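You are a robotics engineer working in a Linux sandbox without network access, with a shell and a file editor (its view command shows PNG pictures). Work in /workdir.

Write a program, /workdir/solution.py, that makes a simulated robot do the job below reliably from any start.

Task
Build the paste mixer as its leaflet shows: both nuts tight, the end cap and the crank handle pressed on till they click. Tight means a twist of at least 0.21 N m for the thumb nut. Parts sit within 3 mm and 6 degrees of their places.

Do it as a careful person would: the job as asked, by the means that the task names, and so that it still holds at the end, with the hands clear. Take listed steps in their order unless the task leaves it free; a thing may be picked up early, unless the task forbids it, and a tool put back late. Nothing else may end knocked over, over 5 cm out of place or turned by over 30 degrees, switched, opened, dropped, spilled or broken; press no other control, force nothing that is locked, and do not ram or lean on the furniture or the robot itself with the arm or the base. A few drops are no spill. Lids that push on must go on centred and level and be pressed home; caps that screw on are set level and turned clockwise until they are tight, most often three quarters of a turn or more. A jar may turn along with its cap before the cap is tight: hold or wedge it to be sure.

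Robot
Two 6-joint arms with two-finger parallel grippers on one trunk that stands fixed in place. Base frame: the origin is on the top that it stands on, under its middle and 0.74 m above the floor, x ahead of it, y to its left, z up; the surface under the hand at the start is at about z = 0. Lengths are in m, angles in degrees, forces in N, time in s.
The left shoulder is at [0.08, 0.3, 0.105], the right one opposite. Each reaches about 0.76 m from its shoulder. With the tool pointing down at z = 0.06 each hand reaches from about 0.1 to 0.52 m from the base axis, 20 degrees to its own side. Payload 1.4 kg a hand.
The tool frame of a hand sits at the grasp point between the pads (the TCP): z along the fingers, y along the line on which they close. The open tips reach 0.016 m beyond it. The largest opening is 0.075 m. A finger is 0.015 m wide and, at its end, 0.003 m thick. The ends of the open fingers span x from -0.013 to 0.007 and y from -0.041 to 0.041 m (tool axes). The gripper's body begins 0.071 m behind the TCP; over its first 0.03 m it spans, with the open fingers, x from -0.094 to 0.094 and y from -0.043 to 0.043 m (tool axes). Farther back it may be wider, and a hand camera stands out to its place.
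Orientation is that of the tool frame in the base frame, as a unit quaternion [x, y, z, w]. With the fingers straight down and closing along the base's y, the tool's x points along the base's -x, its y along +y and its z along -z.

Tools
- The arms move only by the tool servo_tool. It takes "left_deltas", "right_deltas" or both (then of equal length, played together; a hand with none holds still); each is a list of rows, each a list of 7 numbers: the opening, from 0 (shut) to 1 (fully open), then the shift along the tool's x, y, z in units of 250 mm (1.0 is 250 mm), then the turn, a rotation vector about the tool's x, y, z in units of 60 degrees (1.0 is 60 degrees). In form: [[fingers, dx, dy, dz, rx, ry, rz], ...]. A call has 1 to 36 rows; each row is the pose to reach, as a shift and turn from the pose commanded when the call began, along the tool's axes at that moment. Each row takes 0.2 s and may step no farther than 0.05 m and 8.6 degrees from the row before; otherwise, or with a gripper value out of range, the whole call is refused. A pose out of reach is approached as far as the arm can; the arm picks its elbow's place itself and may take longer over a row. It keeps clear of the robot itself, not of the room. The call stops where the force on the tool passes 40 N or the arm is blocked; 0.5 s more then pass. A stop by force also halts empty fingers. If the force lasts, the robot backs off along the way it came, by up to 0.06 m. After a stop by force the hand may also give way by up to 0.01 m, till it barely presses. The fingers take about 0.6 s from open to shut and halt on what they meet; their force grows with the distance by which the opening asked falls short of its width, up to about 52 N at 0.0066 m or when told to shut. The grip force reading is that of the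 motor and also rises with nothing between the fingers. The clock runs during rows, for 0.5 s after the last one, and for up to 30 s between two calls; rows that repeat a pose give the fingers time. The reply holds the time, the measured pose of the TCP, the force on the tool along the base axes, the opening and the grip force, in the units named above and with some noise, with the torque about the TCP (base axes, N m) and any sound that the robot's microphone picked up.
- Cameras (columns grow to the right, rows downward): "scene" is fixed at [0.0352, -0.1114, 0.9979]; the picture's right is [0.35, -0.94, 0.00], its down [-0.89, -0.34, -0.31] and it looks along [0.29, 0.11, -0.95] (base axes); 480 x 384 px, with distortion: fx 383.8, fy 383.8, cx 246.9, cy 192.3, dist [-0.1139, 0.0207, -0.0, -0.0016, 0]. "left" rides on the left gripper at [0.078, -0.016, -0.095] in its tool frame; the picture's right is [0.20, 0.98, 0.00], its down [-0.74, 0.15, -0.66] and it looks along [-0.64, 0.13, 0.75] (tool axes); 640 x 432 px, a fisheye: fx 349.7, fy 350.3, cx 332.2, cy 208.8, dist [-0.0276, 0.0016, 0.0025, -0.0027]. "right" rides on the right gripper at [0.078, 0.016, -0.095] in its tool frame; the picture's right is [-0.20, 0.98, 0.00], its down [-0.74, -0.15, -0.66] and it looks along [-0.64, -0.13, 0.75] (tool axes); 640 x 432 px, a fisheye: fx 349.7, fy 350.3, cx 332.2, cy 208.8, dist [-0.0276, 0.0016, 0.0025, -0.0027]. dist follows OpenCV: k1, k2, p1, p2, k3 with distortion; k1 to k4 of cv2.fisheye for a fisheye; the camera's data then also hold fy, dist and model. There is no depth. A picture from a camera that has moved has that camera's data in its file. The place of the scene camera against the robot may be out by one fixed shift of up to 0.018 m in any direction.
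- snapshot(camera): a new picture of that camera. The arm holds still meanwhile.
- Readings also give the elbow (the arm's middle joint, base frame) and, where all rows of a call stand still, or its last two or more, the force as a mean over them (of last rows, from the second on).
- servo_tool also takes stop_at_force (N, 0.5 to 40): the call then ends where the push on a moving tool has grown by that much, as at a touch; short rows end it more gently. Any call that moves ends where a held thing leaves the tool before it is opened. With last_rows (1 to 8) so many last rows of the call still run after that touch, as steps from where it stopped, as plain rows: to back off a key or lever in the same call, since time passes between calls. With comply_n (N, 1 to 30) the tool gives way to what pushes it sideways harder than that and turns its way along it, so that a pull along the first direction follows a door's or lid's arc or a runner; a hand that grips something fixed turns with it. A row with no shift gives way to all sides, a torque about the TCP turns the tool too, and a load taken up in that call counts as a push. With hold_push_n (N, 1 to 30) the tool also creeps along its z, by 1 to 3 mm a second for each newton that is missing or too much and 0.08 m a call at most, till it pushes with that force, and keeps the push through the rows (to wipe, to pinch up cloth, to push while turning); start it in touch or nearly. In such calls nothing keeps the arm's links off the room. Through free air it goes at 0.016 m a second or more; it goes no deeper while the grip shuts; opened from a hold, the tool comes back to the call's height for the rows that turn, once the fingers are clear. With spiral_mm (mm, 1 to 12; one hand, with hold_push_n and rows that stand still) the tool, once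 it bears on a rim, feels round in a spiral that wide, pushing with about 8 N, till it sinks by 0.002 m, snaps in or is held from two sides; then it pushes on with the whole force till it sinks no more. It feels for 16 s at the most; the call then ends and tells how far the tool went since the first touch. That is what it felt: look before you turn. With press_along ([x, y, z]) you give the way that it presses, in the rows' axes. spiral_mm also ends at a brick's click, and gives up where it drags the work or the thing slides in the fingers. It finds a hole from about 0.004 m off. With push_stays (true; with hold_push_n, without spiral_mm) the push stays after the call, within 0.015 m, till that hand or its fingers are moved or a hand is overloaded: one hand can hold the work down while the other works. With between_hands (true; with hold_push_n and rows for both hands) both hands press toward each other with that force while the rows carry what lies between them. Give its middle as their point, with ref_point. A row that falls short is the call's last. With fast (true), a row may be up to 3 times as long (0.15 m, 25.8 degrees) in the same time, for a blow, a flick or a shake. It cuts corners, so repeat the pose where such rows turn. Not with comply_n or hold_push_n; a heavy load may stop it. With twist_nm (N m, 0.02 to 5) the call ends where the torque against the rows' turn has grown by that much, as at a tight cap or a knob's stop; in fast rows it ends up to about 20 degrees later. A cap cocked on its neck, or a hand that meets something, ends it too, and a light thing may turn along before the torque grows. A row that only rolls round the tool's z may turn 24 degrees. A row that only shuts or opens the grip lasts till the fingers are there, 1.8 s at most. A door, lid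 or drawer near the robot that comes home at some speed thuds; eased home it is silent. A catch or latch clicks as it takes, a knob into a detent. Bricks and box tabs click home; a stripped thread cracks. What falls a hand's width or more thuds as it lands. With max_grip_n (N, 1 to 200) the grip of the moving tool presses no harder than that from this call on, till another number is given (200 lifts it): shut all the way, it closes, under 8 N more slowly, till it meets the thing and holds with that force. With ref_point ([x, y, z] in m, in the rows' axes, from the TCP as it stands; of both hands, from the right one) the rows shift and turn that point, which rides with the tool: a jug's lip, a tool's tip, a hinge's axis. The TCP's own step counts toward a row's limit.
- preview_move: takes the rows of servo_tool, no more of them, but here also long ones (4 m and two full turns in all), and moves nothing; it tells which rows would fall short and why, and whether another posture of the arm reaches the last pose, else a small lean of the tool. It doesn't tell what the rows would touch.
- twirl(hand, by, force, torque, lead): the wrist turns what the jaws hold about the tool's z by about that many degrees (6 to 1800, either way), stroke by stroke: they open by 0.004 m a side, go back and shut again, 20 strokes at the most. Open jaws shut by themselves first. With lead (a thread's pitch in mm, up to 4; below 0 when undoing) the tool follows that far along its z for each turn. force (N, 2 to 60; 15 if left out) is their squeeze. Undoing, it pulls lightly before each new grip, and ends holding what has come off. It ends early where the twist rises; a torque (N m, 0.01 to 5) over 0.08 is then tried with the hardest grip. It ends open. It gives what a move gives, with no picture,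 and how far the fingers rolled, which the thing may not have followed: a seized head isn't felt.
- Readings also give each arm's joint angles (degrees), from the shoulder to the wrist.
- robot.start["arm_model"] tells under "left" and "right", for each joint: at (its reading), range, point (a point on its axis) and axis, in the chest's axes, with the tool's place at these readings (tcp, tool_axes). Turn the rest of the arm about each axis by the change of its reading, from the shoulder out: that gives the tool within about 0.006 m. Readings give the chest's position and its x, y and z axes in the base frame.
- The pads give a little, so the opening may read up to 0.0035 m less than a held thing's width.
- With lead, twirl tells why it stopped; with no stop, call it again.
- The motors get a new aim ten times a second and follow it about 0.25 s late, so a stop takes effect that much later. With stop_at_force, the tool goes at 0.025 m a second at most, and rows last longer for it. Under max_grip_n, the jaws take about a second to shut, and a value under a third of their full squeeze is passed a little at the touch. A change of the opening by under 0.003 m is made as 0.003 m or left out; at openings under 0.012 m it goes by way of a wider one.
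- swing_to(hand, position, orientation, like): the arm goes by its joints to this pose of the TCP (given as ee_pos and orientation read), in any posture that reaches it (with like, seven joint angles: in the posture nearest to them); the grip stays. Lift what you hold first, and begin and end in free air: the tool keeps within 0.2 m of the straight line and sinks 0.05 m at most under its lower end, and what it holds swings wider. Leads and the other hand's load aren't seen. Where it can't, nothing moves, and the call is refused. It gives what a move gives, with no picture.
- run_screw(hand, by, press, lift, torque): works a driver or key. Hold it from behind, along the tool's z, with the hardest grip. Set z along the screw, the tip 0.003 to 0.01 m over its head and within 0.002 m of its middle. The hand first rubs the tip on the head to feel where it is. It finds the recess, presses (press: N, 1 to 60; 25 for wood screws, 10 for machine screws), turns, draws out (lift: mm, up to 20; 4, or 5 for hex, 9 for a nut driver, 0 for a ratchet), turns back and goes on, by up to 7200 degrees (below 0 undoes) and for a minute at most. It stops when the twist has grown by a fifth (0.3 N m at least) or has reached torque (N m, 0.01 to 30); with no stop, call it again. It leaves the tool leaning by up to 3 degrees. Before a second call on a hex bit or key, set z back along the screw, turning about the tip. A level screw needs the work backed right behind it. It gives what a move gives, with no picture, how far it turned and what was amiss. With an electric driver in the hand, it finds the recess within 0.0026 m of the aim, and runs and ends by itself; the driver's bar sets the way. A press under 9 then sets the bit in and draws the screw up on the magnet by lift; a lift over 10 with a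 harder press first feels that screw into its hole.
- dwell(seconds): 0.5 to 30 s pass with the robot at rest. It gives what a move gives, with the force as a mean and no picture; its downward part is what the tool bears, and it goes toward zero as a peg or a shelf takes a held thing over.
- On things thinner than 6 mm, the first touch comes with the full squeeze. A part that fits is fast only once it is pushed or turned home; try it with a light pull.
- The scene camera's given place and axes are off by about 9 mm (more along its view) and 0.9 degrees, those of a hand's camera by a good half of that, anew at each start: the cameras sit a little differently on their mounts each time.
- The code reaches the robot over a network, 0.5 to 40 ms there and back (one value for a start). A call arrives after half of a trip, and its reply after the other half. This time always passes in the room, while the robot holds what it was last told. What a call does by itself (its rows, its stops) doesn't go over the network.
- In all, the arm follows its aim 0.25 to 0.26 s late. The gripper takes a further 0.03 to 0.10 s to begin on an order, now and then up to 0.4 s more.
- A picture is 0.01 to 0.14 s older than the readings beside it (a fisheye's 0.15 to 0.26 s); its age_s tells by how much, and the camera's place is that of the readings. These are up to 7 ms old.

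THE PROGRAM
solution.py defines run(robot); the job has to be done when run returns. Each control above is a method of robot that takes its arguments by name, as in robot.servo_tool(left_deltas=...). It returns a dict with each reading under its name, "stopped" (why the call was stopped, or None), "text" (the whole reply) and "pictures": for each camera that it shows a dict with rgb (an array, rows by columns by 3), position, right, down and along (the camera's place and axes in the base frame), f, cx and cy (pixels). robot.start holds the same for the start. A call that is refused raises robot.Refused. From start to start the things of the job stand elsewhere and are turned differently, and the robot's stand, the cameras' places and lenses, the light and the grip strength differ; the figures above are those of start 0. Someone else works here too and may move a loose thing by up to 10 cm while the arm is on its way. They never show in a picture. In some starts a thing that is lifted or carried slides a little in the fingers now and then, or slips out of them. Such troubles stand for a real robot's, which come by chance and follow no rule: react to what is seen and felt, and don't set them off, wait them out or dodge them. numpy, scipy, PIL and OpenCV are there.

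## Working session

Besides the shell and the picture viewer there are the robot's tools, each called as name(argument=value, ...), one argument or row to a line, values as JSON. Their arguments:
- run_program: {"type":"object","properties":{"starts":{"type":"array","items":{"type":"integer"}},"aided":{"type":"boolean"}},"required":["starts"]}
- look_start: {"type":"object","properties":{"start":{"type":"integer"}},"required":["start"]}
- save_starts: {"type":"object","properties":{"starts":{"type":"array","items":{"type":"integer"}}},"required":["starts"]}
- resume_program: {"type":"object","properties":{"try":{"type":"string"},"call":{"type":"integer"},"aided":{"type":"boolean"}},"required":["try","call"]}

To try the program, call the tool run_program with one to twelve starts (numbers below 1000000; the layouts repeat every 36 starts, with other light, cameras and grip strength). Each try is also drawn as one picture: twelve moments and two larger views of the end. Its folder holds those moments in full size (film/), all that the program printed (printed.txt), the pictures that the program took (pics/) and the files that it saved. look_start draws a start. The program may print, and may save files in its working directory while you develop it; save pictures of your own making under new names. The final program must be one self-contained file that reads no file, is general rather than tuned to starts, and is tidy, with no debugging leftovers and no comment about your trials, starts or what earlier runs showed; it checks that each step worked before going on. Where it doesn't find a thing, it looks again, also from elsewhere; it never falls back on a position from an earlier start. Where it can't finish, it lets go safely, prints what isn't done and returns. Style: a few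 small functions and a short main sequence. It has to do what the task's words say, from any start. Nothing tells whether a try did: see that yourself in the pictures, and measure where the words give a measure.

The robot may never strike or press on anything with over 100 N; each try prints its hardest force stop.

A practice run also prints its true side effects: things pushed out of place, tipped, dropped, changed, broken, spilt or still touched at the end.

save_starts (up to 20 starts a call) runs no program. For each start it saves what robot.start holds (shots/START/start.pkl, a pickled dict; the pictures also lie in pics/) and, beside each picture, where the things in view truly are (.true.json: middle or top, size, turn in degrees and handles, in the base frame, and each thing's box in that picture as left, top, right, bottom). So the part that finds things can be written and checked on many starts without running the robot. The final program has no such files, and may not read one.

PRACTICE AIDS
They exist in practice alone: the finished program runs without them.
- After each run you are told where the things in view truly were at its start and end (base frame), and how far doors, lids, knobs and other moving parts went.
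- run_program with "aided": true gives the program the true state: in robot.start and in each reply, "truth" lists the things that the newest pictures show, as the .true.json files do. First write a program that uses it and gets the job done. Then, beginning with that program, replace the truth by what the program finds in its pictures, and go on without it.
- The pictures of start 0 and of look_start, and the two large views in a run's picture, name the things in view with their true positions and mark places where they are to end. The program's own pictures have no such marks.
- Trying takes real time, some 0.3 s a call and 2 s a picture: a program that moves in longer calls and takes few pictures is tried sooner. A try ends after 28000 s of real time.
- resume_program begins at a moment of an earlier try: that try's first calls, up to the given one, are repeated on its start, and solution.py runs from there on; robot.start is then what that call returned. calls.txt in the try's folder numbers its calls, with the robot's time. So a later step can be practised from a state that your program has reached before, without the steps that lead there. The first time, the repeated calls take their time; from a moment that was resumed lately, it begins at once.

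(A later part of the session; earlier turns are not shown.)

View /workdir/view/m.png

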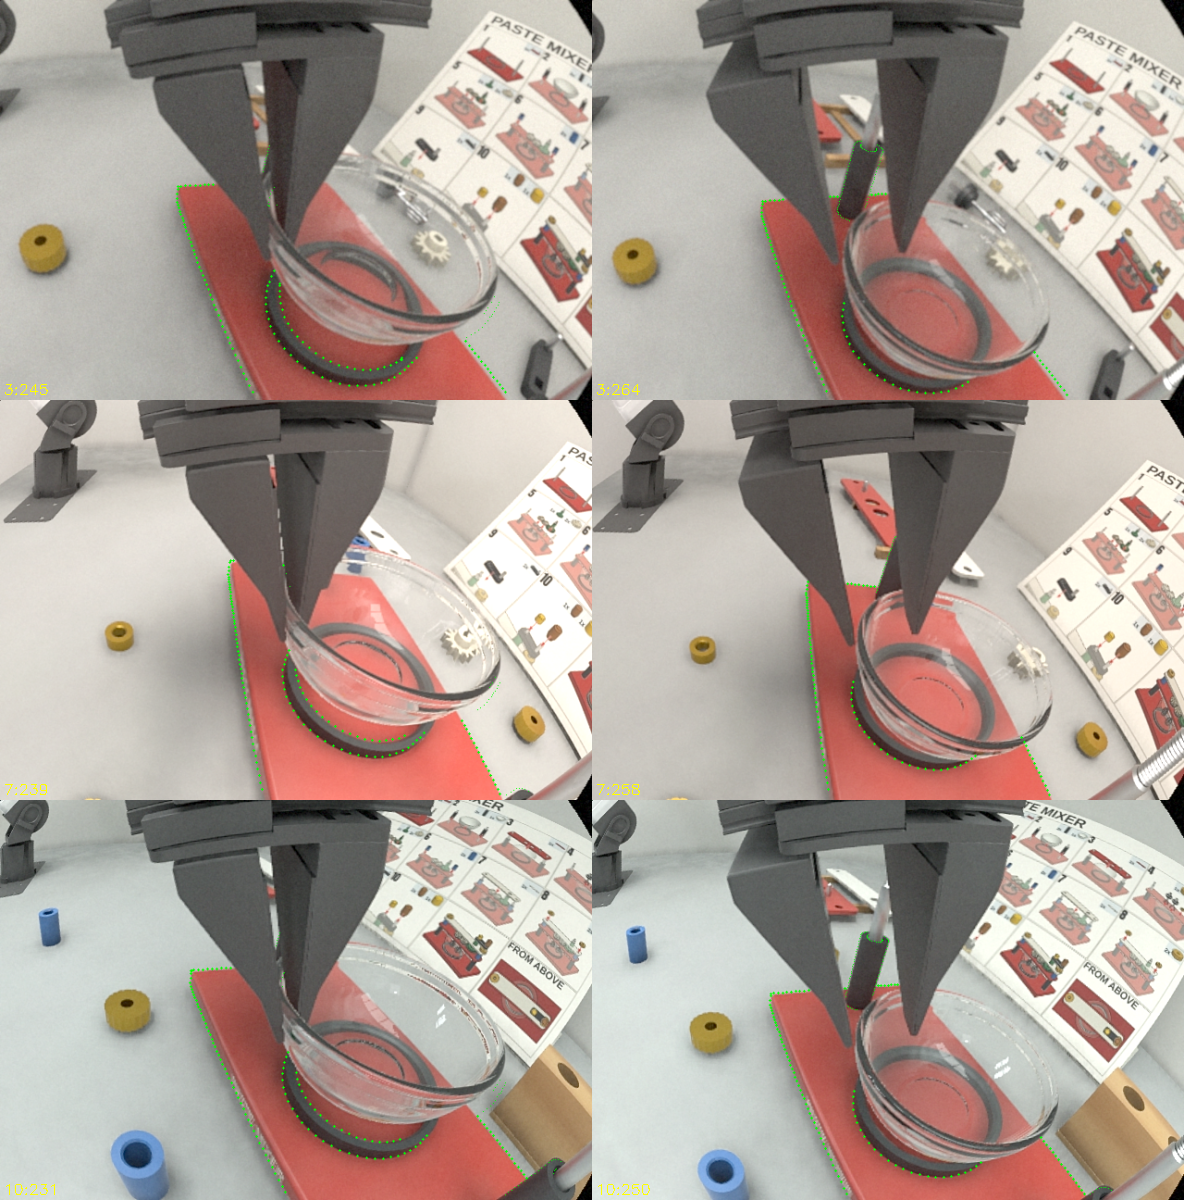

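```bash
cd /workdir; wc -l src/*.py; cat src/00_head.py src/10_math.py src/20_kin.py src/30_shapes.py src/35_kit.py
```

```text
   18 src/00_head.py
   58 src/10_math.py
   63 src/20_kin.py
  110 src/30_shapes.py
   66 src/35_kit.py
  172 src/40_belief.py
  194 src/50_vision.py
  142 src/55_find.py
  205 src/60_motion.py
  162 src/65_plan.py
  161 src/70_look.py
  343 src/80_skills.py
   92 src/90_main.py
 1786 total
"""Builds the paste mixer as its leaflet shows.

The hand cameras match outlines of the parts to their pictures. One Kalman filter keeps the poses of all parts
and the errors of both arms. Each part is found, gripped, lined up by sight, eased home by feel and checked.
"""
import cv2
import numpy as np
from numpy.linalg import inv, norm
from scipy.ndimage import gaussian_filter1d
from scipy.spatial.transform import Rotation

MM, DEG = 1e-3, np.pi / 180
UP = np.array([0.0, 0.0, 1.0])
RANDOM = np.random.default_rng(0)


class Setback(Exception):
    """A step did not work out and has to be tried afresh."""
# ---------------------------------------------------------------- poses

def turn(axis, angle):
    """Rotation matrices about the x, y or z axis (0, 1, 2)."""
    out = np.zeros(np.shape(angle) + (3, 3))
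    i, j = (axis + 1) % 3, (axis + 2) % 3
    out[..., axis, axis] = 1
    out[..., i, i] = out[..., j, j] = np.cos(angle)
    out[..., j, i], out[..., i, j] = np.sin(angle), -np.sin(angle)
    return out


def pose(place=(0, 0, 0), axes=np.eye(3)):
    out = np.zeros(np.broadcast_shapes(np.shape(place)[:-1], axes.shape[:-2]) + (4, 4))
    out[..., :3, :3], out[..., :3, 3], out[..., 3, 3] = axes, place, 1
    return out


def spin(angle, axis=2):
    return pose(axes=turn(axis, angle))


def rise(height):
    return pose(np.multiply.outer(height, UP))


def from_twist(twist):
    return pose(twist[..., :3], Rotation.from_rotvec(twist[..., 3:]).as_matrix())


def to_twist(T):
    return np.concatenate([T[..., :3, 3], Rotation.from_matrix(T[..., :3, :3]).as_rotvec()], -1)


def adjoint(T):
    R = T[:3, :3]
    return np.block([[R, np.cross(T[:3, 3], R.T).T], [0 * R, R]])


def moved(T, points):
    return np.atleast_2d(points) @ np.swapaxes(T[..., :3, :3], -1, -2) + T[..., None, :3, 3]


def unit(v):
    return v / (norm(v, axis=-1, keepdims=True) + 1e-12)


def heading(v):
    return np.arctan2(v[..., 1], v[..., 0])


def wrapped(angle, period):
    return (angle + period / 2) % period - period / 2


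def spread(mm, degrees):
    """Standard deviations of a pose along and about its three axes."""
    return np.r_[np.ones(3) * mm * MM, np.ones(3) * degrees * DEG]
# ---------------------------------------------------------------- arm kinematics, from the arm's first joint

HIP, UPPER, FORE, NECK, CROOK = 0.02, 0.264, 0.25224, 0.074, 13.76 * DEG
HAND, PAD = np.array([[44, 0, 166.3], [2, 0, 11]]) * MM
STIFFNESS = np.array([100, 100, 100, 10, 10, 10])
LOW, HIGH = np.radians([[-135, -80, 25, -88, -88, -118], [135, 115, 172, 88, 88, 118]])
MOUNT = {"left": from_twist(np.array([0.0787, -0.0167, -0.0953, -0.5992, -0.488, 1.3038])),
         "right": from_twist(np.array([0.078, 0.0162, -0.0955, -0.5147, -0.6326, 1.69]))}


def chain(q):
    """A point on each joint's axis, each axis, and the tool pose."""
    yaw = turn(2, q[..., 0])
    lean = np.cumsum(q[..., 1:4], -1) - [0, CROOK, 0]
    points = [0 * yaw[..., 0], HIP * yaw[..., 0]]
    for k, length in enumerate((UPPER, FORE, NECK)):
        link = yaw @ turn(1, lean[..., k])
        points.append(points[-1] + length * link[..., 2])
    tool = link @ turn(0, q[..., 4]) @ turn(2, q[..., 5])
    axes = [yaw[..., 2]] + 3 * [yaw[..., 1]] + [link[..., 0], tool[..., 2]]
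    return np.stack(points + points[-1:], -2), np.stack(axes, -2), pose(points[-1] + tool @ HAND, tool)


def forward(q):
    return chain(q)[2]


def inverse(T):
    wrist = T[..., :3, 3] - T[..., :3, :3] @ HAND
    R = turn(2, -heading(wrist)) @ T[..., :3, :3]
    lean = np.arctan2(R[..., 0, 2], R[..., 2, 2]) % (2 * np.pi)
    out = norm(wrist[..., :2], axis=-1) - HIP - NECK * np.sin(lean)
    up = wrist[..., 2] - NECK * np.cos(lean)
    bend = np.arccos(np.clip((out**2 + up**2 - UPPER**2 - FORE**2) / (2 * UPPER * FORE), -1, 1))
    shoulder = np.arctan2(out, up) - np.arctan2(FORE * np.sin(bend), UPPER + FORE * np.cos(bend))
    return np.stack([heading(wrist), shoulder, bend + CROOK, lean - shoulder - bend - CROOK,
                     -np.arcsin(np.clip(R[..., 1, 2], -1, 1)), np.arctan2(R[..., 1, 0], R[..., 1, 1])], -1)


def levers(q):
    """The lever with which the hand's weight bends each joint."""
    points, axes, tool = chain(q)
    weight = points[..., -1:, :] + 0.05 * tool[..., None, :3, 2]
    return np.cross(weight - points, axes)[..., 2]


def lead_for(q, force):
    """By how much the soft joints have to be led for the pads to exert a force."""
    points, axes, tool = chain(q)
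    return np.cross(axes, moved(tool, PAD) - points) @ force / STIFFNESS


def fold(q):
    """The gap between the hand and its own upper arm and shoulder; it errs on the safe side."""
    points, _, tool = chain(q)
    balls = np.array([[86, 0, -103, 35], [-6, 0, -84, 50], [-78, 0, -84, 45], [0, 0, 0, 25]]) * MM
    hand, upper = moved(tool, balls[:, :3]) - points[..., 1:2, :], unit(points[..., 2:3, :] - points[..., 1:2, :])
    beside = hand - upper * np.clip(np.sum(hand * upper, -1, keepdims=True), 0, UPPER)
    return (np.minimum(norm(beside, axis=-1) - 48 * MM, norm(hand, axis=-1) - 100 * MM) - balls[:, 3]).min(-1)


def slack(q):
    return np.minimum(q - LOW, HIGH - q).min(-1)
# ---------------------------------------------------------------- shapes, in mm

GREY, BLACK, SHADE, GLOSS = (110, 110, 110), (38, 38, 40), (70, 70, 66), None
WHITE, PAPER, IVORY, WOOD = (165, 165, 160), (145, 145, 140), (160, 155, 135), (135, 90, 50)
RED, GREEN, BLUE = (145, 45, 42), (50, 100, 62), (35, 70, 125)
BRASS, BRONZE, YELLOW = (155, 122, 45), (112, 66, 22), (170, 140, 28)


def rounded(length, width, radius, x=0.0):
    """Outline of a rectangle with round corners."""
    count = int(np.clip(3 + 0.6 * radius, 3, 16))
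    angle = (np.arange(4 * count) + 0.5) / count * np.pi / 2
    ray = np.c_[np.cos(angle), np.sin(angle)]
    return [x, 0] + np.sign(ray) * [length / 2 - radius, width / 2 - radius] + radius * ray


def disc(diameter, x=0.0):
    return rounded(diameter, diameter, diameter / 2, x)


def box(length, width, x=0.0):
    return np.array([[1, 1], [-1, 1], [-1, -1], [1, -1]]) * [length / 2, width / 2] + [x, 0]


def cog(teeth, tooth):
    flank = np.array(tooth) + [1.5 * teeth, 0]
    tooth = np.vstack([flank * [1, -1], flank[::-1]])
    return np.vstack([tooth @ turn(2, -2 * np.pi * k / teeth)[:2, :2] for k in range(teeth)])


class Solid:
    """An outline with holes, swept through the heights z, where it may be scaled and shifted."""

    def __init__(self, paint, z, *loops, scale=1.0, shift=0.0):
        self.paint, self.z = paint, np.array(z) * MM
        self.args = (paint, z, *loops), dict(scale=scale, shift=shift)  #DEV
        self.scale, self.shift = (np.ones((2, len(z))) * scale).T, (np.ones((2, len(z))) * shift).T * MM
        loops = [loop[::-1 if k else 1] * MM for k, loop in enumerate(loops)]
        self.corner, self.cell = loops[0].min(0) - 2 * MM, max(0.25 * MM, np.ptp(loops[0], axis=0).max() / 700)
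        self.mask = np.zeros(((np.ptp(loops[0], axis=0) + 4 * MM) / self.cell).astype(int)[::-1], np.uint8)
        cv2.fillPoly(self.mask, [np.int32(np.round((loop - self.corner) / self.cell)) for loop in loops], 1)
        outer, inner = (cv2.distanceTransform(m, cv2.DIST_L2, 5) for m in (1 - self.mask, self.mask))
        self.field = (outer - inner) * self.cell
        skins = [np.dstack([loop * self.scale[:, None] + self.shift[:, None], np.outer(self.z, np.ones(len(loop)))])
                 for loop in loops]
        self.low, self.high = skins[0].min((0, 1)), skins[0].max((0, 1))
        edges = np.vstack([self.edges_of(skin) for skin in skins])
        step = np.clip(norm(self.high - self.low) / 30, 1.5 * MM, 3.5 * MM)
        counts = np.maximum(1, np.round(norm(edges[:, 1], axis=1) / step)).astype(int)
        edges = np.repeat(edges, counts, 0)
        self.points = edges[:, 0] + edges[:, 1] * np.concatenate([(np.arange(n) + 0.5) / n for n in counts])[:, None]
        self.tangents, self.faces = edges[:, 1] / np.repeat(counts, counts)[:, None], edges[:, 2:]

    @staticmethod
    def edges_of(skin):
        """Each edge of a swept loop: its start, its run and the normals of the two faces that meet there."""
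        around, upward = np.roll(skin, -1, 1) - skin, np.diff(skin, axis=0)
        wall = unit(np.cross(around[:-1], upward))
        faces = np.vstack([0 * wall[:1] - UP, wall, 0 * wall[:1] + UP])
        rings = np.stack([skin, around, faces[:-1], faces[1:]], 2)
        ribs = np.stack([skin[:-1], upward, wall, np.roll(wall, 1, 1)], 2)
        return np.vstack([rings, ribs]).reshape(-1, 4, 3)

    def outline(self, eye):
        """Points, tangents and outward normals of the silhouette."""
        sight = eye - self.points
        on = np.einsum("nij,nj->ni", self.faces, sight).prod(1) < 0
        normals = unit(np.cross(self.tangents[on], sight[on]))
        normals *= np.sign(np.sum(normals * self.faces[on].sum(1), 1, keepdims=True))
        return self.points[on], self.tangents[on], normals

    def gap(self, points):
        """Rough distance to the surface, negative inside."""
        z = points[..., 2]
        scale, shift = (np.stack([np.interp(z, self.z, v) for v in a.T], -1) for a in (self.scale, self.shift))
        cell = ((points[..., :2] - shift) / scale - self.corner) / self.cell
        near = np.clip(cell, 0, np.array(self.field.shape[::-1]) - 1)
        index = np.round(near).astype(int)
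        flat = self.field[index[..., 1], index[..., 0]] * scale.min(-1) + norm((cell - near) * scale, axis=-1) * self.cell
        tall = np.maximum(self.z[0] - z, z - self.z[-1])
        return np.where((flat > 0) & (tall > 0), np.hypot(flat, tall), np.maximum(flat, tall))

    def hit(self, eye, points):
        """Where the rays from the eye through the points first meet the solid; 1 is at the point."""
        rays = points - eye + 1e-12
        a, b = (self.low - eye) / rays, (self.high - eye) / rays
        enter, leave = np.maximum(np.minimum(a, b).max(1), 0), np.maximum(a, b).min(1)
        out, meets = np.full(len(points), np.inf), enter < leave
        if meets.any():
            along = np.linspace(enter[meets] + 1e-5, leave[meets] - 1e-5, 14, axis=1)
            out[meets] = np.where(self.gap(eye + along[..., None] * rays[meets, None]) < 0, along, np.inf).min(1)
        return out


class Glass(Solid):
    """A glass rim shows as a dark band where its wall is seen edge-on, and not at all elsewhere."""

    def outline(self, eye):
        points, tangents, normals = super().outline(eye)
        out, sight = unit(points * [1, 1, 0]), eye - points
        slope = np.sum(sight * out, 1) / sight[:, 2]
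        on = np.abs(slope - 0.05) < 0.5
        return (points + 5 * MM * np.maximum(slope, 0)[:, None] * out)[on], tangents[on], normals[on]


def lathe(paint, z, diameters, x=0.0, bore=0.0):
    """A round solid; the bore is a share of the diameter."""
    most = max(diameters)
    loops = [disc(most)] + ([disc(most * bore)] if bore else [])
    return Solid(paint, z, *loops, scale=np.array(diameters) / most, shift=[[x], [0]])
# ---------------------------------------------------------------- the kit and the hand, in mm

POST, PIN, BEARING, THROW = 104.0, 61.0, 18.4, 43.5


def pale(paint, z, *loops):
    """Only the top of a pale solid stands out against the table."""
    return [Solid(paint, [z[1] - 0.1, z[1]], *loops), Solid(GREY, [z[0], z[1] - 0.1], *loops)]


def tube(paint, z, diameter, bore):
    dark = tuple(c // 3 for c in paint)
    return [Solid(paint, z, disc(diameter)), Solid(dark, [z[1] - 0.05, z[1] + 0.05], disc(bore))]


ENDS = disc(11.3, POST), disc(11.3, -POST)
CRANK = np.vstack([rounded(66, 22, 10, 21)[:9], rounded(66, 22, 5, 21)[6:18], rounded(66, 22, 10, 21)[27:]])
SHAPES = {
    "base": [Solid(RED, [4, 16], rounded(250, 128, 1)), Solid(BLACK, [16, 23], disc(91.6), disc(80.8))]
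    + [lathe(GLOSS, [16, 112, 113, 131], [10, 10, 8, 8], x) for x in (POST, -POST)],
    "deck": [Solid(RED, [0, 6], rounded(234, 54, 10), *ENDS, disc(24, BEARING), disc(24, -BEARING)),
             Solid(GLOSS, [6, 26], disc(8, PIN))],
    "cover": pale(WHITE, [0, 5], rounded(234, 44, 10), *ENDS, disc(19.3, PIN)),
    "stand": [Solid(WOOD, [0, 62], box(110, 38))],
    "leaflet": [Solid(WHITE, [4, 7], box(420, 10)), Solid(PAPER, [7, 265], box(420, 2), shift=[[0, 0], [-3, 146]]),
                Solid(GLOSS, [0, 265], box(416, 192), scale=[[1, 1], [1, 0.02]], shift=[[0, 0], [96, 149]])],
    "bowl": [Glass(SHADE, [47.8, 48], disc(112.8), disc(106.4)), lathe(GLOSS, [0, 7, 18, 32, 46], [52, 78, 96, 108, 112])],
    "drive gear": [Solid(GREEN, [0, 10], cog(16, [(-3.2, 2), (0, 1.75), (2.5, 0.65)])), Solid(GREEN, [10, 49], disc(18)),
                   Solid(GREY, [49, 59], box(10, 10)), Solid(GLOSS, [59, 69], disc(7))],
    "long sleeve": tube(BLACK, [0, 56], 20, 11.2),
    "crank": [Solid(BLACK, [0, 10], CRANK, box(10.7, 10.7)), Solid(GLOSS, [10, 30], disc(8, THROW))],
    "short sleeve": tube(BLUE, [0, 30], 20, 11.2),
    "beater": [Solid(BLACK, [56, 64], disc(30)), Solid(BLACK, [50, 56], disc(22.6)), Solid(GLOSS, [64, 83], box(8, 8)),
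               lathe(GLOSS, [0, 4, 22, 27, 50], [12, 20, 20, 5, 5])],
    "small gear": pale(IVORY, [0, 10], cog(12, [(-3.3, 2.2), (0, 1.75), (2.5, 0.7)]))
    + pale(IVORY, [10, 19], disc(19.7), box(8.8, 8.8)),
    "nut": tube(BRASS, [4, 14], 29.5, 8) + [Solid(GLOSS, [0, 4], disc(16))],
    "handle": [lathe(WOOD, [0, 8, 27, 30], [14, 21.4, 22, 15])],
    "cap": [lathe(YELLOW, [0, 12.5, 14], [18, 18, 15])],
    "bush": [Solid(BRASS, [7.9, 8], disc(18), disc(9)), Solid(BRONZE, [0, 7.9], disc(18))],
}
WALL = [Solid(GLOSS, [0, 900], box(200, 1600, 100))]
FINGER = np.array([[-66, -76, 8, 3.6, 22], [-48, -59.1, 8.2, 2.75, 19], [-30, -45.3, 8.1, 1.9, 12.6],
                   [-13, -29.8, 8, 0.9, 6.4], [2, -16.2, 7.4, 0, 5.1], [14.5, -5.1, 7.6, 0, 2.6], [15.7, -3.8, 7.3, 0, 2.2]])
PALM = [Solid(GLOSS, [-100, -66], rounded(104, 90, 10, -42)), Solid(GLOSS, [-200, -100], disc(70, -44))]


def finger(side):
    """FINGER lists, by z in the tool frame, the back and front edges, the inner face and the thickness."""
    return [Solid(paint, z, box(20, 20) + [10, 10 * side], scale=[(front - back) / 20, thick / 20], shift=[back, side * face])
            for paint, (z, back, front, face, thick) in ((BLACK, FINGER[1:].T), (GLOSS, FINGER[:2].T))]


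def lying(middle, height, tilt=90):
    return pose([0, 0, height * MM], turn(1, tilt * DEG)) @ rise(-middle * MM)


FRAMEWORK = ("base", "deck", "cover")
PAIRS = ("long sleeve", "short sleeve", "beater", "small gear", "nut")
ROUND = ("bowl", "long sleeve", "short sleeve", "beater", "nut", "handle", "cap", "bush")
TEETH = {"drive gear": 16, "small gear": 12}
FAINT = {"small gear": 0.75, "bowl": 0.75, "bush": 0.8}
RESTS = {name: [pose()] for name in SHAPES} | {
    "deck": [pose(), rise(12 * MM)], "cover": [pose(), rise(12 * MM)], "crank": [pose([-21 * MM, 0, 0])],
    "beater": [lying(58, 15, 83)], "handle": [lying(15, 11)], "long sleeve": [pose(), lying(28, 10)],
    "short sleeve": [pose(), lying(15, 10)], "cap": [pose(), lying(7, 9)], "drive gear": [pose(), lying(10, 24.6, 111)]}
```

```bash
cd /workdir; cat src/40_belief.py src/50_vision.py src/55_find.py
```

```text
# ---------------------------------------------------------------- what is believed about the scene

class Frame:
    """A pose on a parent frame, whose error is a part of the filter's state."""

    def __init__(self, parent, local, sigma):
        self.world, self.parent, self.local = parent.world, parent, local
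        self.index = self.world.enrol(self, sigma)

    @property
    def pose(self):
        return self.parent.pose @ self.local

    def motion(self):
        """How the filter's state moves this frame, as a twist in the base frame."""
        J = self.parent.motion()
        J[:, self.index] += adjoint(self.pose)
        return J

    def correct(self, error):
        self.local = self.local @ from_twist(error)

    def against(self, other):
        """How the filter's state moves this frame against another, in its own axes."""
        return adjoint(inv(self.pose)) @ (self.motion() - other.motion())

    def doubt(self, other):
        H = self.against(other)
        return H @ self.world.P @ H.T

    def attach(self, parent):
        H, P = self.against(parent), self.world.P
        self.parent, self.local = parent, inv(parent.pose) @ self.pose
        P[self.index] = H @ P
        P[:, self.index] = P @ H.T

    def recast(self, T):
        """Names another pose of the same rigid thing as the frame."""
        A, P = adjoint(inv(T) @ self.pose), self.world.P
        self.local = inv(self.parent.pose) @ T
        P[self.index] = A @ P[self.index]
        P[:, self.index] = P[:, self.index] @ A.T

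    def loosen(self, sigma, axes=None, keep=1.0):
        """Adds doubt, given along and about the axes of a pose (its own by default)."""
        P, A = self.world.P, np.eye(6) if axes is None else adjoint(inv(self.pose) @ axes)
        P[self.index] *= keep
        P[:, self.index] *= keep
        P[self.index, self.index] += A * sigma**2 @ A.T

    def put(self, parent, T, sigma, axes=None):
        self.parent, self.local = parent, inv(parent.pose) @ T
        self.loosen(sigma, axes, keep=0.0)

    def tie(self, other, T, sigma, axes=None):
        """Takes in that this frame is at the pose T, which moves with the other frame."""
        axes = self.pose if axes is None else axes
        error = to_twist(inv(axes) @ T @ inv(self.pose) @ axes)
        self.world.update(adjoint(inv(axes) @ self.pose) @ self.against(other), np.diag(sigma**-2), error / sigma**2)


class Joints(Frame):
    """The arm's chain: each joint has an unknown offset and sags by an unknown amount."""

    def __init__(self, parent):
        super().__init__(parent, np.eye(4), np.r_[np.radians([0.6, 0.7, 0.9, 2, 2, 2.5]), 0, 0.04, 0.05, 0.15, 0.2, 0])
        self.errors, self.reading = np.zeros((2, 6)), np.zeros(6)

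    def bend(self, q):
        return self.errors[0] + self.errors[1] * levers(q)

    def correct(self, error):
        self.errors = self.errors + error.reshape(2, 6)
        points, axes, self.local = chain(self.reading + self.bend(self.reading))
        twists = np.c_[np.cross(points, axes), axes].T
        self.twists = np.c_[twists, twists * levers(self.reading)]

    def motion(self):
        J = self.parent.motion()
        J[:, self.index] += adjoint(self.parent.pose) @ self.twists
        return J


class Body(Frame):
    """A frame with a shape."""

    def __init__(self, parent, name, solids, known=False):
        super().__init__(parent, np.eye(4), np.zeros(6))
        self.name, self.solids, self.known, self.fitted, self.trusted = name, solids, known, False, False
        low, high = np.min([s.low for s in solids], 0), np.max([s.high for s in solids], 0)
        self.middle, self.size = (low + high) / 2, high - low
        self.world.bodies.append(self)

    @property
    def centre(self):
        return moved(self.pose, self.middle)[0]


class World:
    """The base frame, and the Kalman filter over the errors of all frames in it."""

    pose, clicks, area = np.eye(4), 0, True

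    def __init__(self):
        self.world, self.P, self.frames, self.bodies, self.arms = self, np.zeros((0, 0)), [], [], []

    def enrol(self, frame, sigma):
        index = slice(len(self.P), len(self.P) + len(sigma))
        self.P = np.pad(self.P, (0, len(sigma)))
        self.P[index, index] = np.diag(sigma**2)
        self.frames.append(frame)
        return index

    def motion(self):
        return np.zeros((6, len(self.P)))

    def update(self, H, information, pull):
        PH = self.P @ H.T
        gain = PH @ inv(np.eye(len(H)) + information @ H @ PH)
        self.P -= gain @ information @ PH.T
        self.P = (self.P + self.P.T) / 2
        for frame in self.frames:
            frame.correct(gain[frame.index] @ pull)

    def all(self, name):
        return [body for body in self.bodies if body.name == name]

    def now(self):
        """Returns to the arms' present readings after older pictures have been gone through."""
        for arm in self.arms:
            arm.assume(arm.reading, arm.width)

    def saved(self):
        return self.P.copy(), [dict(vars(frame)) for frame in self.frames]

    def restore(self, saved):
        self.P = saved[0].copy()
        for frame, state in zip(self.frames, saved[1]):
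            vars(frame).update(state)


class Rig:
    """Where an arm's hand, fingers and camera truly are, given its readings."""

    WANDER = spread(0.5, 0.18)

    def __init__(self, world, side):
        self.world, self.side, self.sign = world, side, 1 if side == "left" else -1
        self.root = pose([0.06, 0.3 * self.sign, 0.105])
        self.foot = Frame(world, self.root, spread([8, 3, 2.5], [0.25, 0.9, 0.1]))
        self.joints = Joints(self.foot)
        self.hand = Body(self.joints, "hand", PALM, known=True)
        self.hand.loosen(self.WANDER)
        self.camera = Frame(self.hand, MOUNT[side], spread([3, 3.5, 5], 0.4))
        self.fingers = [Body(self.hand, "finger", finger(side), known=True) for side in (1, -1)]
        world.arms.append(self)

    def assume(self, reading, width):
        keep = np.exp(-norm(reading - self.joints.reading) / (60 * DEG))
        self.joints.reading = reading
        self.joints.correct(np.zeros(12))
        self.hand.local = from_twist(keep * to_twist(self.hand.local))
        self.hand.loosen(self.WANDER * np.sqrt(1 - keep**2), keep=keep)
        for body, side in zip(self.fingers, (1, -1)):
            body.local = pose([0, side * width / 2, 0])

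    def pose_at(self, q):
        return self.foot.pose @ forward(q + self.joints.bend(q)) @ self.hand.local

    def reading_for(self, T):
        q = inverse(inv(self.foot.pose) @ T @ inv(self.hand.local))
        return q - self.joints.bend(q - self.joints.errors[0])
# ---------------------------------------------------------------- seeing

OPPONENT = np.float32([[0.15, 0.15, 0.15], [1, -1, 0], [0.45, 0.45, -0.9]])


def tone(rgb):
    """Brightness, redness and yellowness on a log scale, where light and colour cast only add a constant."""
    return np.log(np.float32(rgb) + 12) @ OPPONENT.T


def sample(image, pixels):
    return cv2.remap(image, np.float32(pixels), None, cv2.INTER_LINEAR, borderMode=cv2.BORDER_REPLICATE)


def likeness(seen, expected):
    """1 where a step in tone is the expected one, 0 where there is none, below 0 where it is the reverse."""
    dot = lambda a, b: np.einsum("...c,...c->...", a, b)
    return 2 * dot(seen, expected) / (dot(seen, seen) + dot(expected, expected))


class View:
    """A picture of a hand camera, with the arm's readings at that time."""

    def __init__(self, arm, picture):
        self.arm, self.reading, self.width = arm, arm.reading, arm.width
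        self.focal, self.axis = np.array([picture["f"], picture["fy"]]), np.array([picture["cx"], picture["cy"]])
        self.lens = np.r_[picture["dist"][::-1], 1]
        self.rgb = np.ascontiguousarray(picture["rgb"], np.uint8)
        self.soft = cv2.GaussianBlur(self.rgb, (0, 0), 0.8)
        self.clear = np.uint8(self.shows(np.indices(self.rgb.shape[1::-1]).T)).copy()
        for body in arm.fingers:
            points = np.vstack([solid.points for solid in body.solids])
            pixels = np.int32(self.project(moved(inv(arm.camera.local) @ body.local, points)))
            for z in np.arange(-0.06, 0.02, 0.01):
                cv2.fillConvexPoly(self.clear, cv2.convexHull(pixels[np.abs(points[:, 2] - z) < 0.009]), 0)
        rail = np.c_[np.full(9, 0.01), np.linspace(-0.08, 0.08, 9), np.full(9, -0.055)]
        rail = self.project(moved(inv(arm.camera.local), rail))
        cv2.fillPoly(self.clear, [np.int32(np.vstack([rail, rail[::-1] + [0, 300]]))], 0)
        self.clear = cv2.erode(self.clear, np.ones((9, 9)))
        self.gain = np.float32(GREY / (np.median(self.rgb[self.clear > 0][::50], 0) + 1))

    def tones(self, pixels):
        return tone(sample(self.soft, pixels) * self.gain)

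    def recall(self):
        self.arm.assume(self.reading, self.width)
        return self.arm.camera.pose

    def project(self, points):
        out = np.hypot(points[..., 0], points[..., 1]) + 1e-12
        angle = np.arctan2(out, points[..., 2])
        bent = angle * np.polyval(self.lens, np.minimum(angle, 1.3) ** 2)
        return points[..., :2] * (bent / out)[..., None] * self.focal + self.axis

    def shows(self, pixels, border=5):
        inside = (pixels > border) & (pixels < np.array(self.rgb.shape[1::-1]) - border)
        return inside.all(-1) & (norm((pixels - self.axis) / self.focal, axis=-1) < 0.98)


class Outline:
    """The edges of a body that a view ought to show, each with the step in tone across it."""

    def __init__(self, view, body, solids=None):
        camera, T = view.recall(), body.pose
        self.view, self.body, self.base = view, body, inv(camera) @ T
        solids = [solid for solid in solids or body.solids if solid.paint]
        pieces = [solid.outline(inv(self.base)[:3, 3]) for solid in solids]
        points, tangents, normals = (np.vstack(a) for a in zip(*pieces))
        paints = np.repeat([solid.paint for solid in solids], [len(p[0]) for p in pieces], 0)
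        pixels, ahead, beside = (view.project(moved(self.base, points + d)) for d in (0, tangents, 0.1 * MM * normals))
        clear, behind = backdrop(body.world, camera[:3, 3], moved(T, points + 0.6 * MM * normals))
        steps = tone(paints) - tone(behind)
        keep = clear & view.shows(pixels) & (norm(steps, axis=1) > 0.1)
        across = unit((ahead - pixels)[:, ::-1] * [1, -1])
        across *= np.sign(np.sum(across * (beside - pixels), 1, keepdims=True))
        self.points, self.across, self.steps = points[keep], across[keep], steps[keep]
        self.lengths = np.minimum(norm(ahead - pixels, axis=1), 6)[keep]
        self.length = self.lengths.sum()

    def placed(self, twist):
        """The points' pixels once the body has moved by a twist, and how they follow a further one."""
        twists = twist + np.vstack([np.zeros(6), 1e-5 * np.eye(6)])
        pixels = self.view.project(moved(self.base @ from_twist(twists), self.points))
        return pixels[0], (pixels[1:] - pixels[0]) / 1e-5

    def search(self, doubt):
        """The best of many poses within the doubt, found by narrowing in on the good ones."""
        values, vectors = np.linalg.eigh(doubt)
        root = (vectors * np.sqrt(np.abs(values))).T
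        some = np.searchsorted(np.cumsum(self.lengths), (np.arange(90) + 0.5) / 90 * self.length)
        best, scatter = np.zeros(6), 2.25 * np.eye(6)
        for _ in range(8):
            pixels, J = self.placed(best @ root)
            pixels, J, across = pixels[some], np.tensordot(root, J[:, some], 1), self.across[some]
            slide = np.einsum("knc,nc->nk", J, across)
            reach = np.sqrt(np.mean(np.sum(slide @ scatter * slide, 1)))
            if reach < 1.2:
                break
            tries = RANDOM.multivariate_normal(np.zeros(6), scatter, 300)
            at, apart = pixels + np.tensordot(tries, J, 1), np.clip(reach / 3, 1.5, 12) * across
            seen = self.view.tones(at - apart) - self.view.tones(at + apart)
            scores = likeness(seen, self.steps[some]).mean(1) - 0.004 * np.sum((best + tries) ** 2, 1)
            good = tries[np.argsort(-scores)[:24]]
            best, scatter = best + good[:8].mean(0), np.cov(good.T) + 0.02 * scatter
        return best @ root

    def edges(self, pixels, reach):
        """How far out from each pixel its edge lies, and whether there is one."""
        offsets = np.arange(-reach - 3, reach + 3.1, 0.5)
        colours = sample(self.view.rgb, pixels[:, None] + offsets[:, None] * self.across[:, None]) * self.view.gain
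        tones = tone(gaussian_filter1d(colours, 1.2, axis=1))
        steps = tones[:, 3:-9] - tones[:, 9:-3]
        strength = np.einsum("nkc,nc->nk", steps, unit(self.steps))
        rows, peak = np.arange(len(pixels)), (strength * (1 - 0.3 * (offsets[6:-6] / reach) ** 2)).argmax(1)
        window = colours[rows[:, None], peak[:, None] + np.arange(13)] @ OPPONENT.T
        profile = np.einsum("nkc,nc->nk", window, window[:, -4:].mean(1) - window[:, :4].mean(1))
        slope = np.maximum(gaussian_filter1d(profile, 1, axis=1, order=1), 0) ** 2 + 1e-9
        out = offsets[peak] + slope @ np.arange(13) / slope.sum(1) / 2 + 0.4 * norm(self.steps[:, 1:], axis=1)
        return out, (likeness(steps[rows, peak], self.steps) > 0.3) & (np.abs(out) < reach)

    def fit(self, doubt):
        """Lays the outline on the picture's edges and returns the share of it that found one."""
        if self.length < 25:
            return 0.0
        self.twist = self.search(doubt)
        for reach in (4, 3, 2.5):
            pixels, J = self.placed(self.twist)
            out, found = self.edges(pixels, reach)
            A = np.einsum("knc,nc->nk", J, self.across)
            wanted = out + A @ self.twist
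            for _ in range(3):
                weights = found * self.lengths / (1 + (out / (reach / 4)) ** 2) ** 2 * 60 / (self.length + 150)
                swell = weights / (weights.sum() + 0.35**-2)
                B = (A - swell @ A).T * weights
                self.information, self.pull = B @ A, B @ wanted
                self.twist = np.linalg.solve(np.eye(6) + doubt @ self.information, doubt @ self.pull)
                out = wanted - A @ self.twist
                self.swell = swell @ out
                out -= swell @ out
        self.good, self.out = found & (np.abs(out) < 1.0), out
        return self.lengths @ self.good / self.length


def backdrop(world, eye, points, ignore=()):
    """Whether the eye sees each point, and the paint of what lies behind it."""
    (front, depth), paint = np.full((2, len(points)), np.inf), np.tile(GREY, (len(points), 1))
    rays = unit(points - eye)
    for body in world.bodies:
        if body.known and body not in ignore:
            to_body = inv(body.pose)
            origin = moved(to_body, eye)[0]
            toward = (body.middle - origin) @ to_body[:3, :3]
            near = np.flatnonzero(toward @ toward - np.maximum(rays @ toward, 0) ** 2 < body.size @ body.size / 4)
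            for solid in body.solids if len(near) else []:
                hit = solid.hit(origin, moved(to_body, points[near]))
                front[near], first = np.minimum(front[near], hit), hit < depth[near]
                if solid.paint:
                    depth[near[first]], paint[near[first]] = hit[first], solid.paint
    return (1 - front) * norm(points - eye, axis=1) < 4 * MM, paint


def match(view, body, least=0.5):
    """Corrects the belief by how the view shows the body. Returns the outline's matched share and its length."""
    outline = Outline(view, body)
    share = outline.fit(body.doubt(view.arm.camera)) / FAINT.get(body.name, 1)
    if share > least:
        trust = 0.02 if body.name == "bowl" else 1
        body.world.update(body.against(view.arm.camera), trust * outline.information, trust * outline.pull)
    return share, outline.length


def pooled(matches):
    """The matched share of several outlines together."""
    share, length = np.reshape(matches, (-1, 2)).T
    return share @ length / (length.sum() + 1)


def track(view, bodies, jolts, axes=None, enough=0.5):
    """Matches bodies where frames may have had jolts; these are believed only if they halve a large misfit."""
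    world = view.arm.world
    before = world.saved()
    calm = pooled([match(view, body) for body in bodies])
    best = calm, world.saved()
    for _ in range(2 * (calm < enough)):
        world.restore(before)
        for scale in (1, 0.25):
            for frame, jolt in jolts.items():
                frame.loosen(scale * jolt, axes)
            share = pooled([match(view, body, 0.35) for body in bodies])
        if min(share, 1) > max(best[0], (1 + calm) / 2):
            note("  jolt", bodies[0].name, "%.2f -> %.2f" % (best[0], share))  #DEV
            best = share, world.saved()
    world.restore(best[1])
    return best[0]
# ---------------------------------------------------------------- finding things

CELL = 2.5 * MM
MAP_X, MAP_Y = np.arange(-0.06, 0.7, CELL), np.arange(-0.7, 0.96, CELL)


def top_view(views, height):
    """The views' tones on a level plane, against those of the bare table."""
    total, weights = np.zeros((len(MAP_X), len(MAP_Y), 3), np.float32), 1e-3
    coarse = np.dstack(np.meshgrid(MAP_X[::4] + 1.5 * CELL, MAP_Y[::4] + 1.5 * CELL, height, indexing="ij"))
    fine = lambda grid: cv2.resize(np.float32(grid), total.shape[1::-1])
    for view in views:
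        points = moved(inv(view.recall()), coarse)
        pixels = fine(view.project(points))
        weight = (sample(view.clear, pixels) * fine(norm(points, axis=-1) ** -6))[..., None]
        total, weights = total + weight * view.tones(pixels), weights + weight
    plan = (total + 1e-3 * tone(GREY)) / weights - tone(GREY)
    table = cv2.medianBlur(np.uint8(np.clip(128 + 200 * plan[::4, ::4], 0, 255)), 15)
    return plan - np.clip(fine(table) - 128, [-80, -12, -12], [80, 12, 12]).astype(np.float32) / 200


def footprint(solids, T):
    """A filter that answers to the solids' shape, seen from above, on a ground of another colour."""
    reach = max(norm(moved(T, solid.points)[:, :2], axis=1).max() for solid in solids) + 15 * MM
    grid = np.arange(-round(reach / CELL), round(reach / CELL) + 1) * CELL
    points = moved(inv(T), np.dstack(np.meshgrid(grid, grid, 0, indexing="ij")).reshape(-1, 3))
    hits = np.min([solid.hit(moved(inv(T), 5 * UP)[0], points) for solid in solids], 0)
    inside = np.float32(np.isfinite(hits)).reshape(len(grid), -1)
    around = cv2.dilate(inside, np.ones((9, 9))) - cv2.dilate(inside, np.ones((3, 3)))
    return inside / inside.sum() - around / around.sum()


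def guesses(body, views, near=None):
    """Poses on the table where the body's colour and size fit, the best first."""
    main, found = body.solids[0], []
    allowed = body.world.area if near is None else np.hypot(MAP_X[:, None] - near[0], MAP_Y - near[1]) < 0.2
    for rest in RESTS[body.name]:
        middle, tall = pivot(body, rest)[2, 3], rest[2, 2] * np.ptp(main.z)
        plans = [top_view(views, middle + share * tall) for share in ((-0.35, 0.35) if tall > 25 * MM else (0,))]
        colour = np.maximum(likeness(plans, tone(main.paint) - tone(GREY)).min(0), 0) ** 3 * ~taken(body)
        symmetric = not lies(rest) and (body.name in ROUND or body.name in TEETH)
        step = np.clip(6 * MM / body.size[0] * 2, 4 * DEG, 20 * DEG)
        poses = spin(np.arange(0, step if symmetric else np.pi, step)) @ rest
        alike = [solid for solid in body.solids if solid.paint == main.paint]
        answers = np.array([cv2.filter2D(colour, -1, footprint(alike, T), borderType=cv2.BORDER_CONSTANT) for T in poses])
        best = answers.max(0)
        for i, j in np.argwhere((best == cv2.dilate(best, np.ones((15, 15)))) & (best > 0.08) & allowed):
            found.append((best[i, j], pose([MAP_X[i], MAP_Y[j], 0]) @ poses[answers[:, i, j].argmax()]))
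    return [T for _, T in sorted(found, key=lambda f: -f[0])]


def taken(body):
    """Where other things stand on the map."""
    mask = np.zeros((len(MAP_X), len(MAP_Y)), np.uint8)
    for other in body.world.bodies:
        if other.known and other is not body and other.parent is body.world:
            points = moved(other.pose, other.solids[0].points)[:, 1::-1]
            cv2.fillConvexPoly(mask, cv2.convexHull(np.int32((points - [MAP_Y[0], MAP_X[0]]) / CELL + 0.5)), 1)
    return cv2.dilate(mask, np.ones((3, 3))) > 0


def lies(T):
    return abs(T[2, 2]) < 0.7


def pivot(body, T):
    """A level frame in the middle of the body's main solid."""
    return pose(moved(T, (body.solids[0].low + body.solids[0].high) / 2)[0])


def toothwise(gear, T):
    """The pose turned on tooth by tooth, through a quarter of a turn."""
    return T @ spin(np.arange(TEETH[gear.name] // 4) * 2 * np.pi / TEETH[gear.name])


def lookalikes(body, T):
    """The poses that differ from this one only in small features."""
    if body.name in TEETH and not lies(T):
        return toothwise(body, T)
    count = 12 if lies(T) else 1 + (body.name in ("deck", "cover", "crank"))
    return pivot(body, T) @ spin(np.arange(count) * 2 * np.pi / count) @ inv(pivot(body, T)) @ T


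def lay(body, T, mm, degrees):
    """Supposes that the body rests on the table, within so much of this pose."""
    if body.name in ROUND and not lies(T):
        degrees = 0
    height, tilt = (6, 3) if body.name in ("deck", "cover") else (0.3, 0.8) if lies(T) else (0.05, 0.03)
    body.put(body.world, T, spread([mm, mm, height], [tilt, tilt, degrees]), pivot(body, T))
    body.known = True


def best_views(body, views, count):
    """The views that show most of the body."""
    def worth(view):
        points = moved(inv(view.recall()) @ body.pose, body.solids[0].points[::7])
        return np.mean(sample(view.clear, view.project(points)[None])[0] / norm(points, axis=1))
    return [view for view in sorted(views, key=worth, reverse=True)[:count] if worth(view) > 0.3]


def gleam(view, body):
    """How uneven the picture is where the body's bare steel should be; 1 where that cannot be seen."""
    camera = view.recall()
    points = moved(body.pose, np.vstack([solid.points for solid in body.solids if not solid.paint]))
    points = points[::len(points) // 150 + 1]
    pixels = view.project(moved(inv(camera), points))[None]
    seen = backdrop(body.world, camera[:3, 3], points, [body])[0] & (sample(view.clear, pixels)[0] > 0)
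    odd = (view.tones(pixels)[0] - tone(backdrop(body.world, camera[:3, 3], points)[1]))[seen]
    return np.median(norm(odd - np.median(odd, 0), axis=1)) if seen.mean() > 0.5 else 1.0


def trial(body, T, views):
    """How well the body fits the views near this pose, and the fitted pose. The belief stays as it was."""
    saved = body.world.saved()
    lay(body, T, 4, np.clip(0.4 / body.size[0], 3, 10))
    views = best_views(body, views, 4)
    first = [match(view, body, 0.35)[0] for view in views[:3]]
    score = 0.0
    if max(first, default=0) > 0.4:
        lay(body, body.pose, 0.7, 2)
        score = pooled([match(view, body) for view in views])
        if body.name in ("deck", "beater"):
            score *= min(1, *(gleam(view, body) / 0.05 for view in views)) ** 0.2
    T = body.pose
    body.world.restore(saved)
    return score, T


def locate(body, views, near=None):
    """Searches the views for a body that lies on the table."""
    body.known, best, found = False, 0.0, None
    for guess in guesses(body, views, near)[:8]:
        if best < 0.8 or norm(pivot(body, guess) - pivot(body, found)) < 25 * MM:
            score, T = trial(body, guess, views)
            others = [trial(body, U, views) for U in lookalikes(body, T if score > 0.3 else guess)[1:] if score > 0.3 or lies(T)]
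            best, found = max((best, found), (score, T), *others, key=lambda result: result[0])
    note("locate", body.name, round(best, 2), None if found is None else (found[:3, 3] / MM, lies(found)))  #DEV
    if best > 0.6:
        lay(body, found, 2, 3)
        for view in best_views(body, views, 6):
            match(view, body)
    return body.known
```

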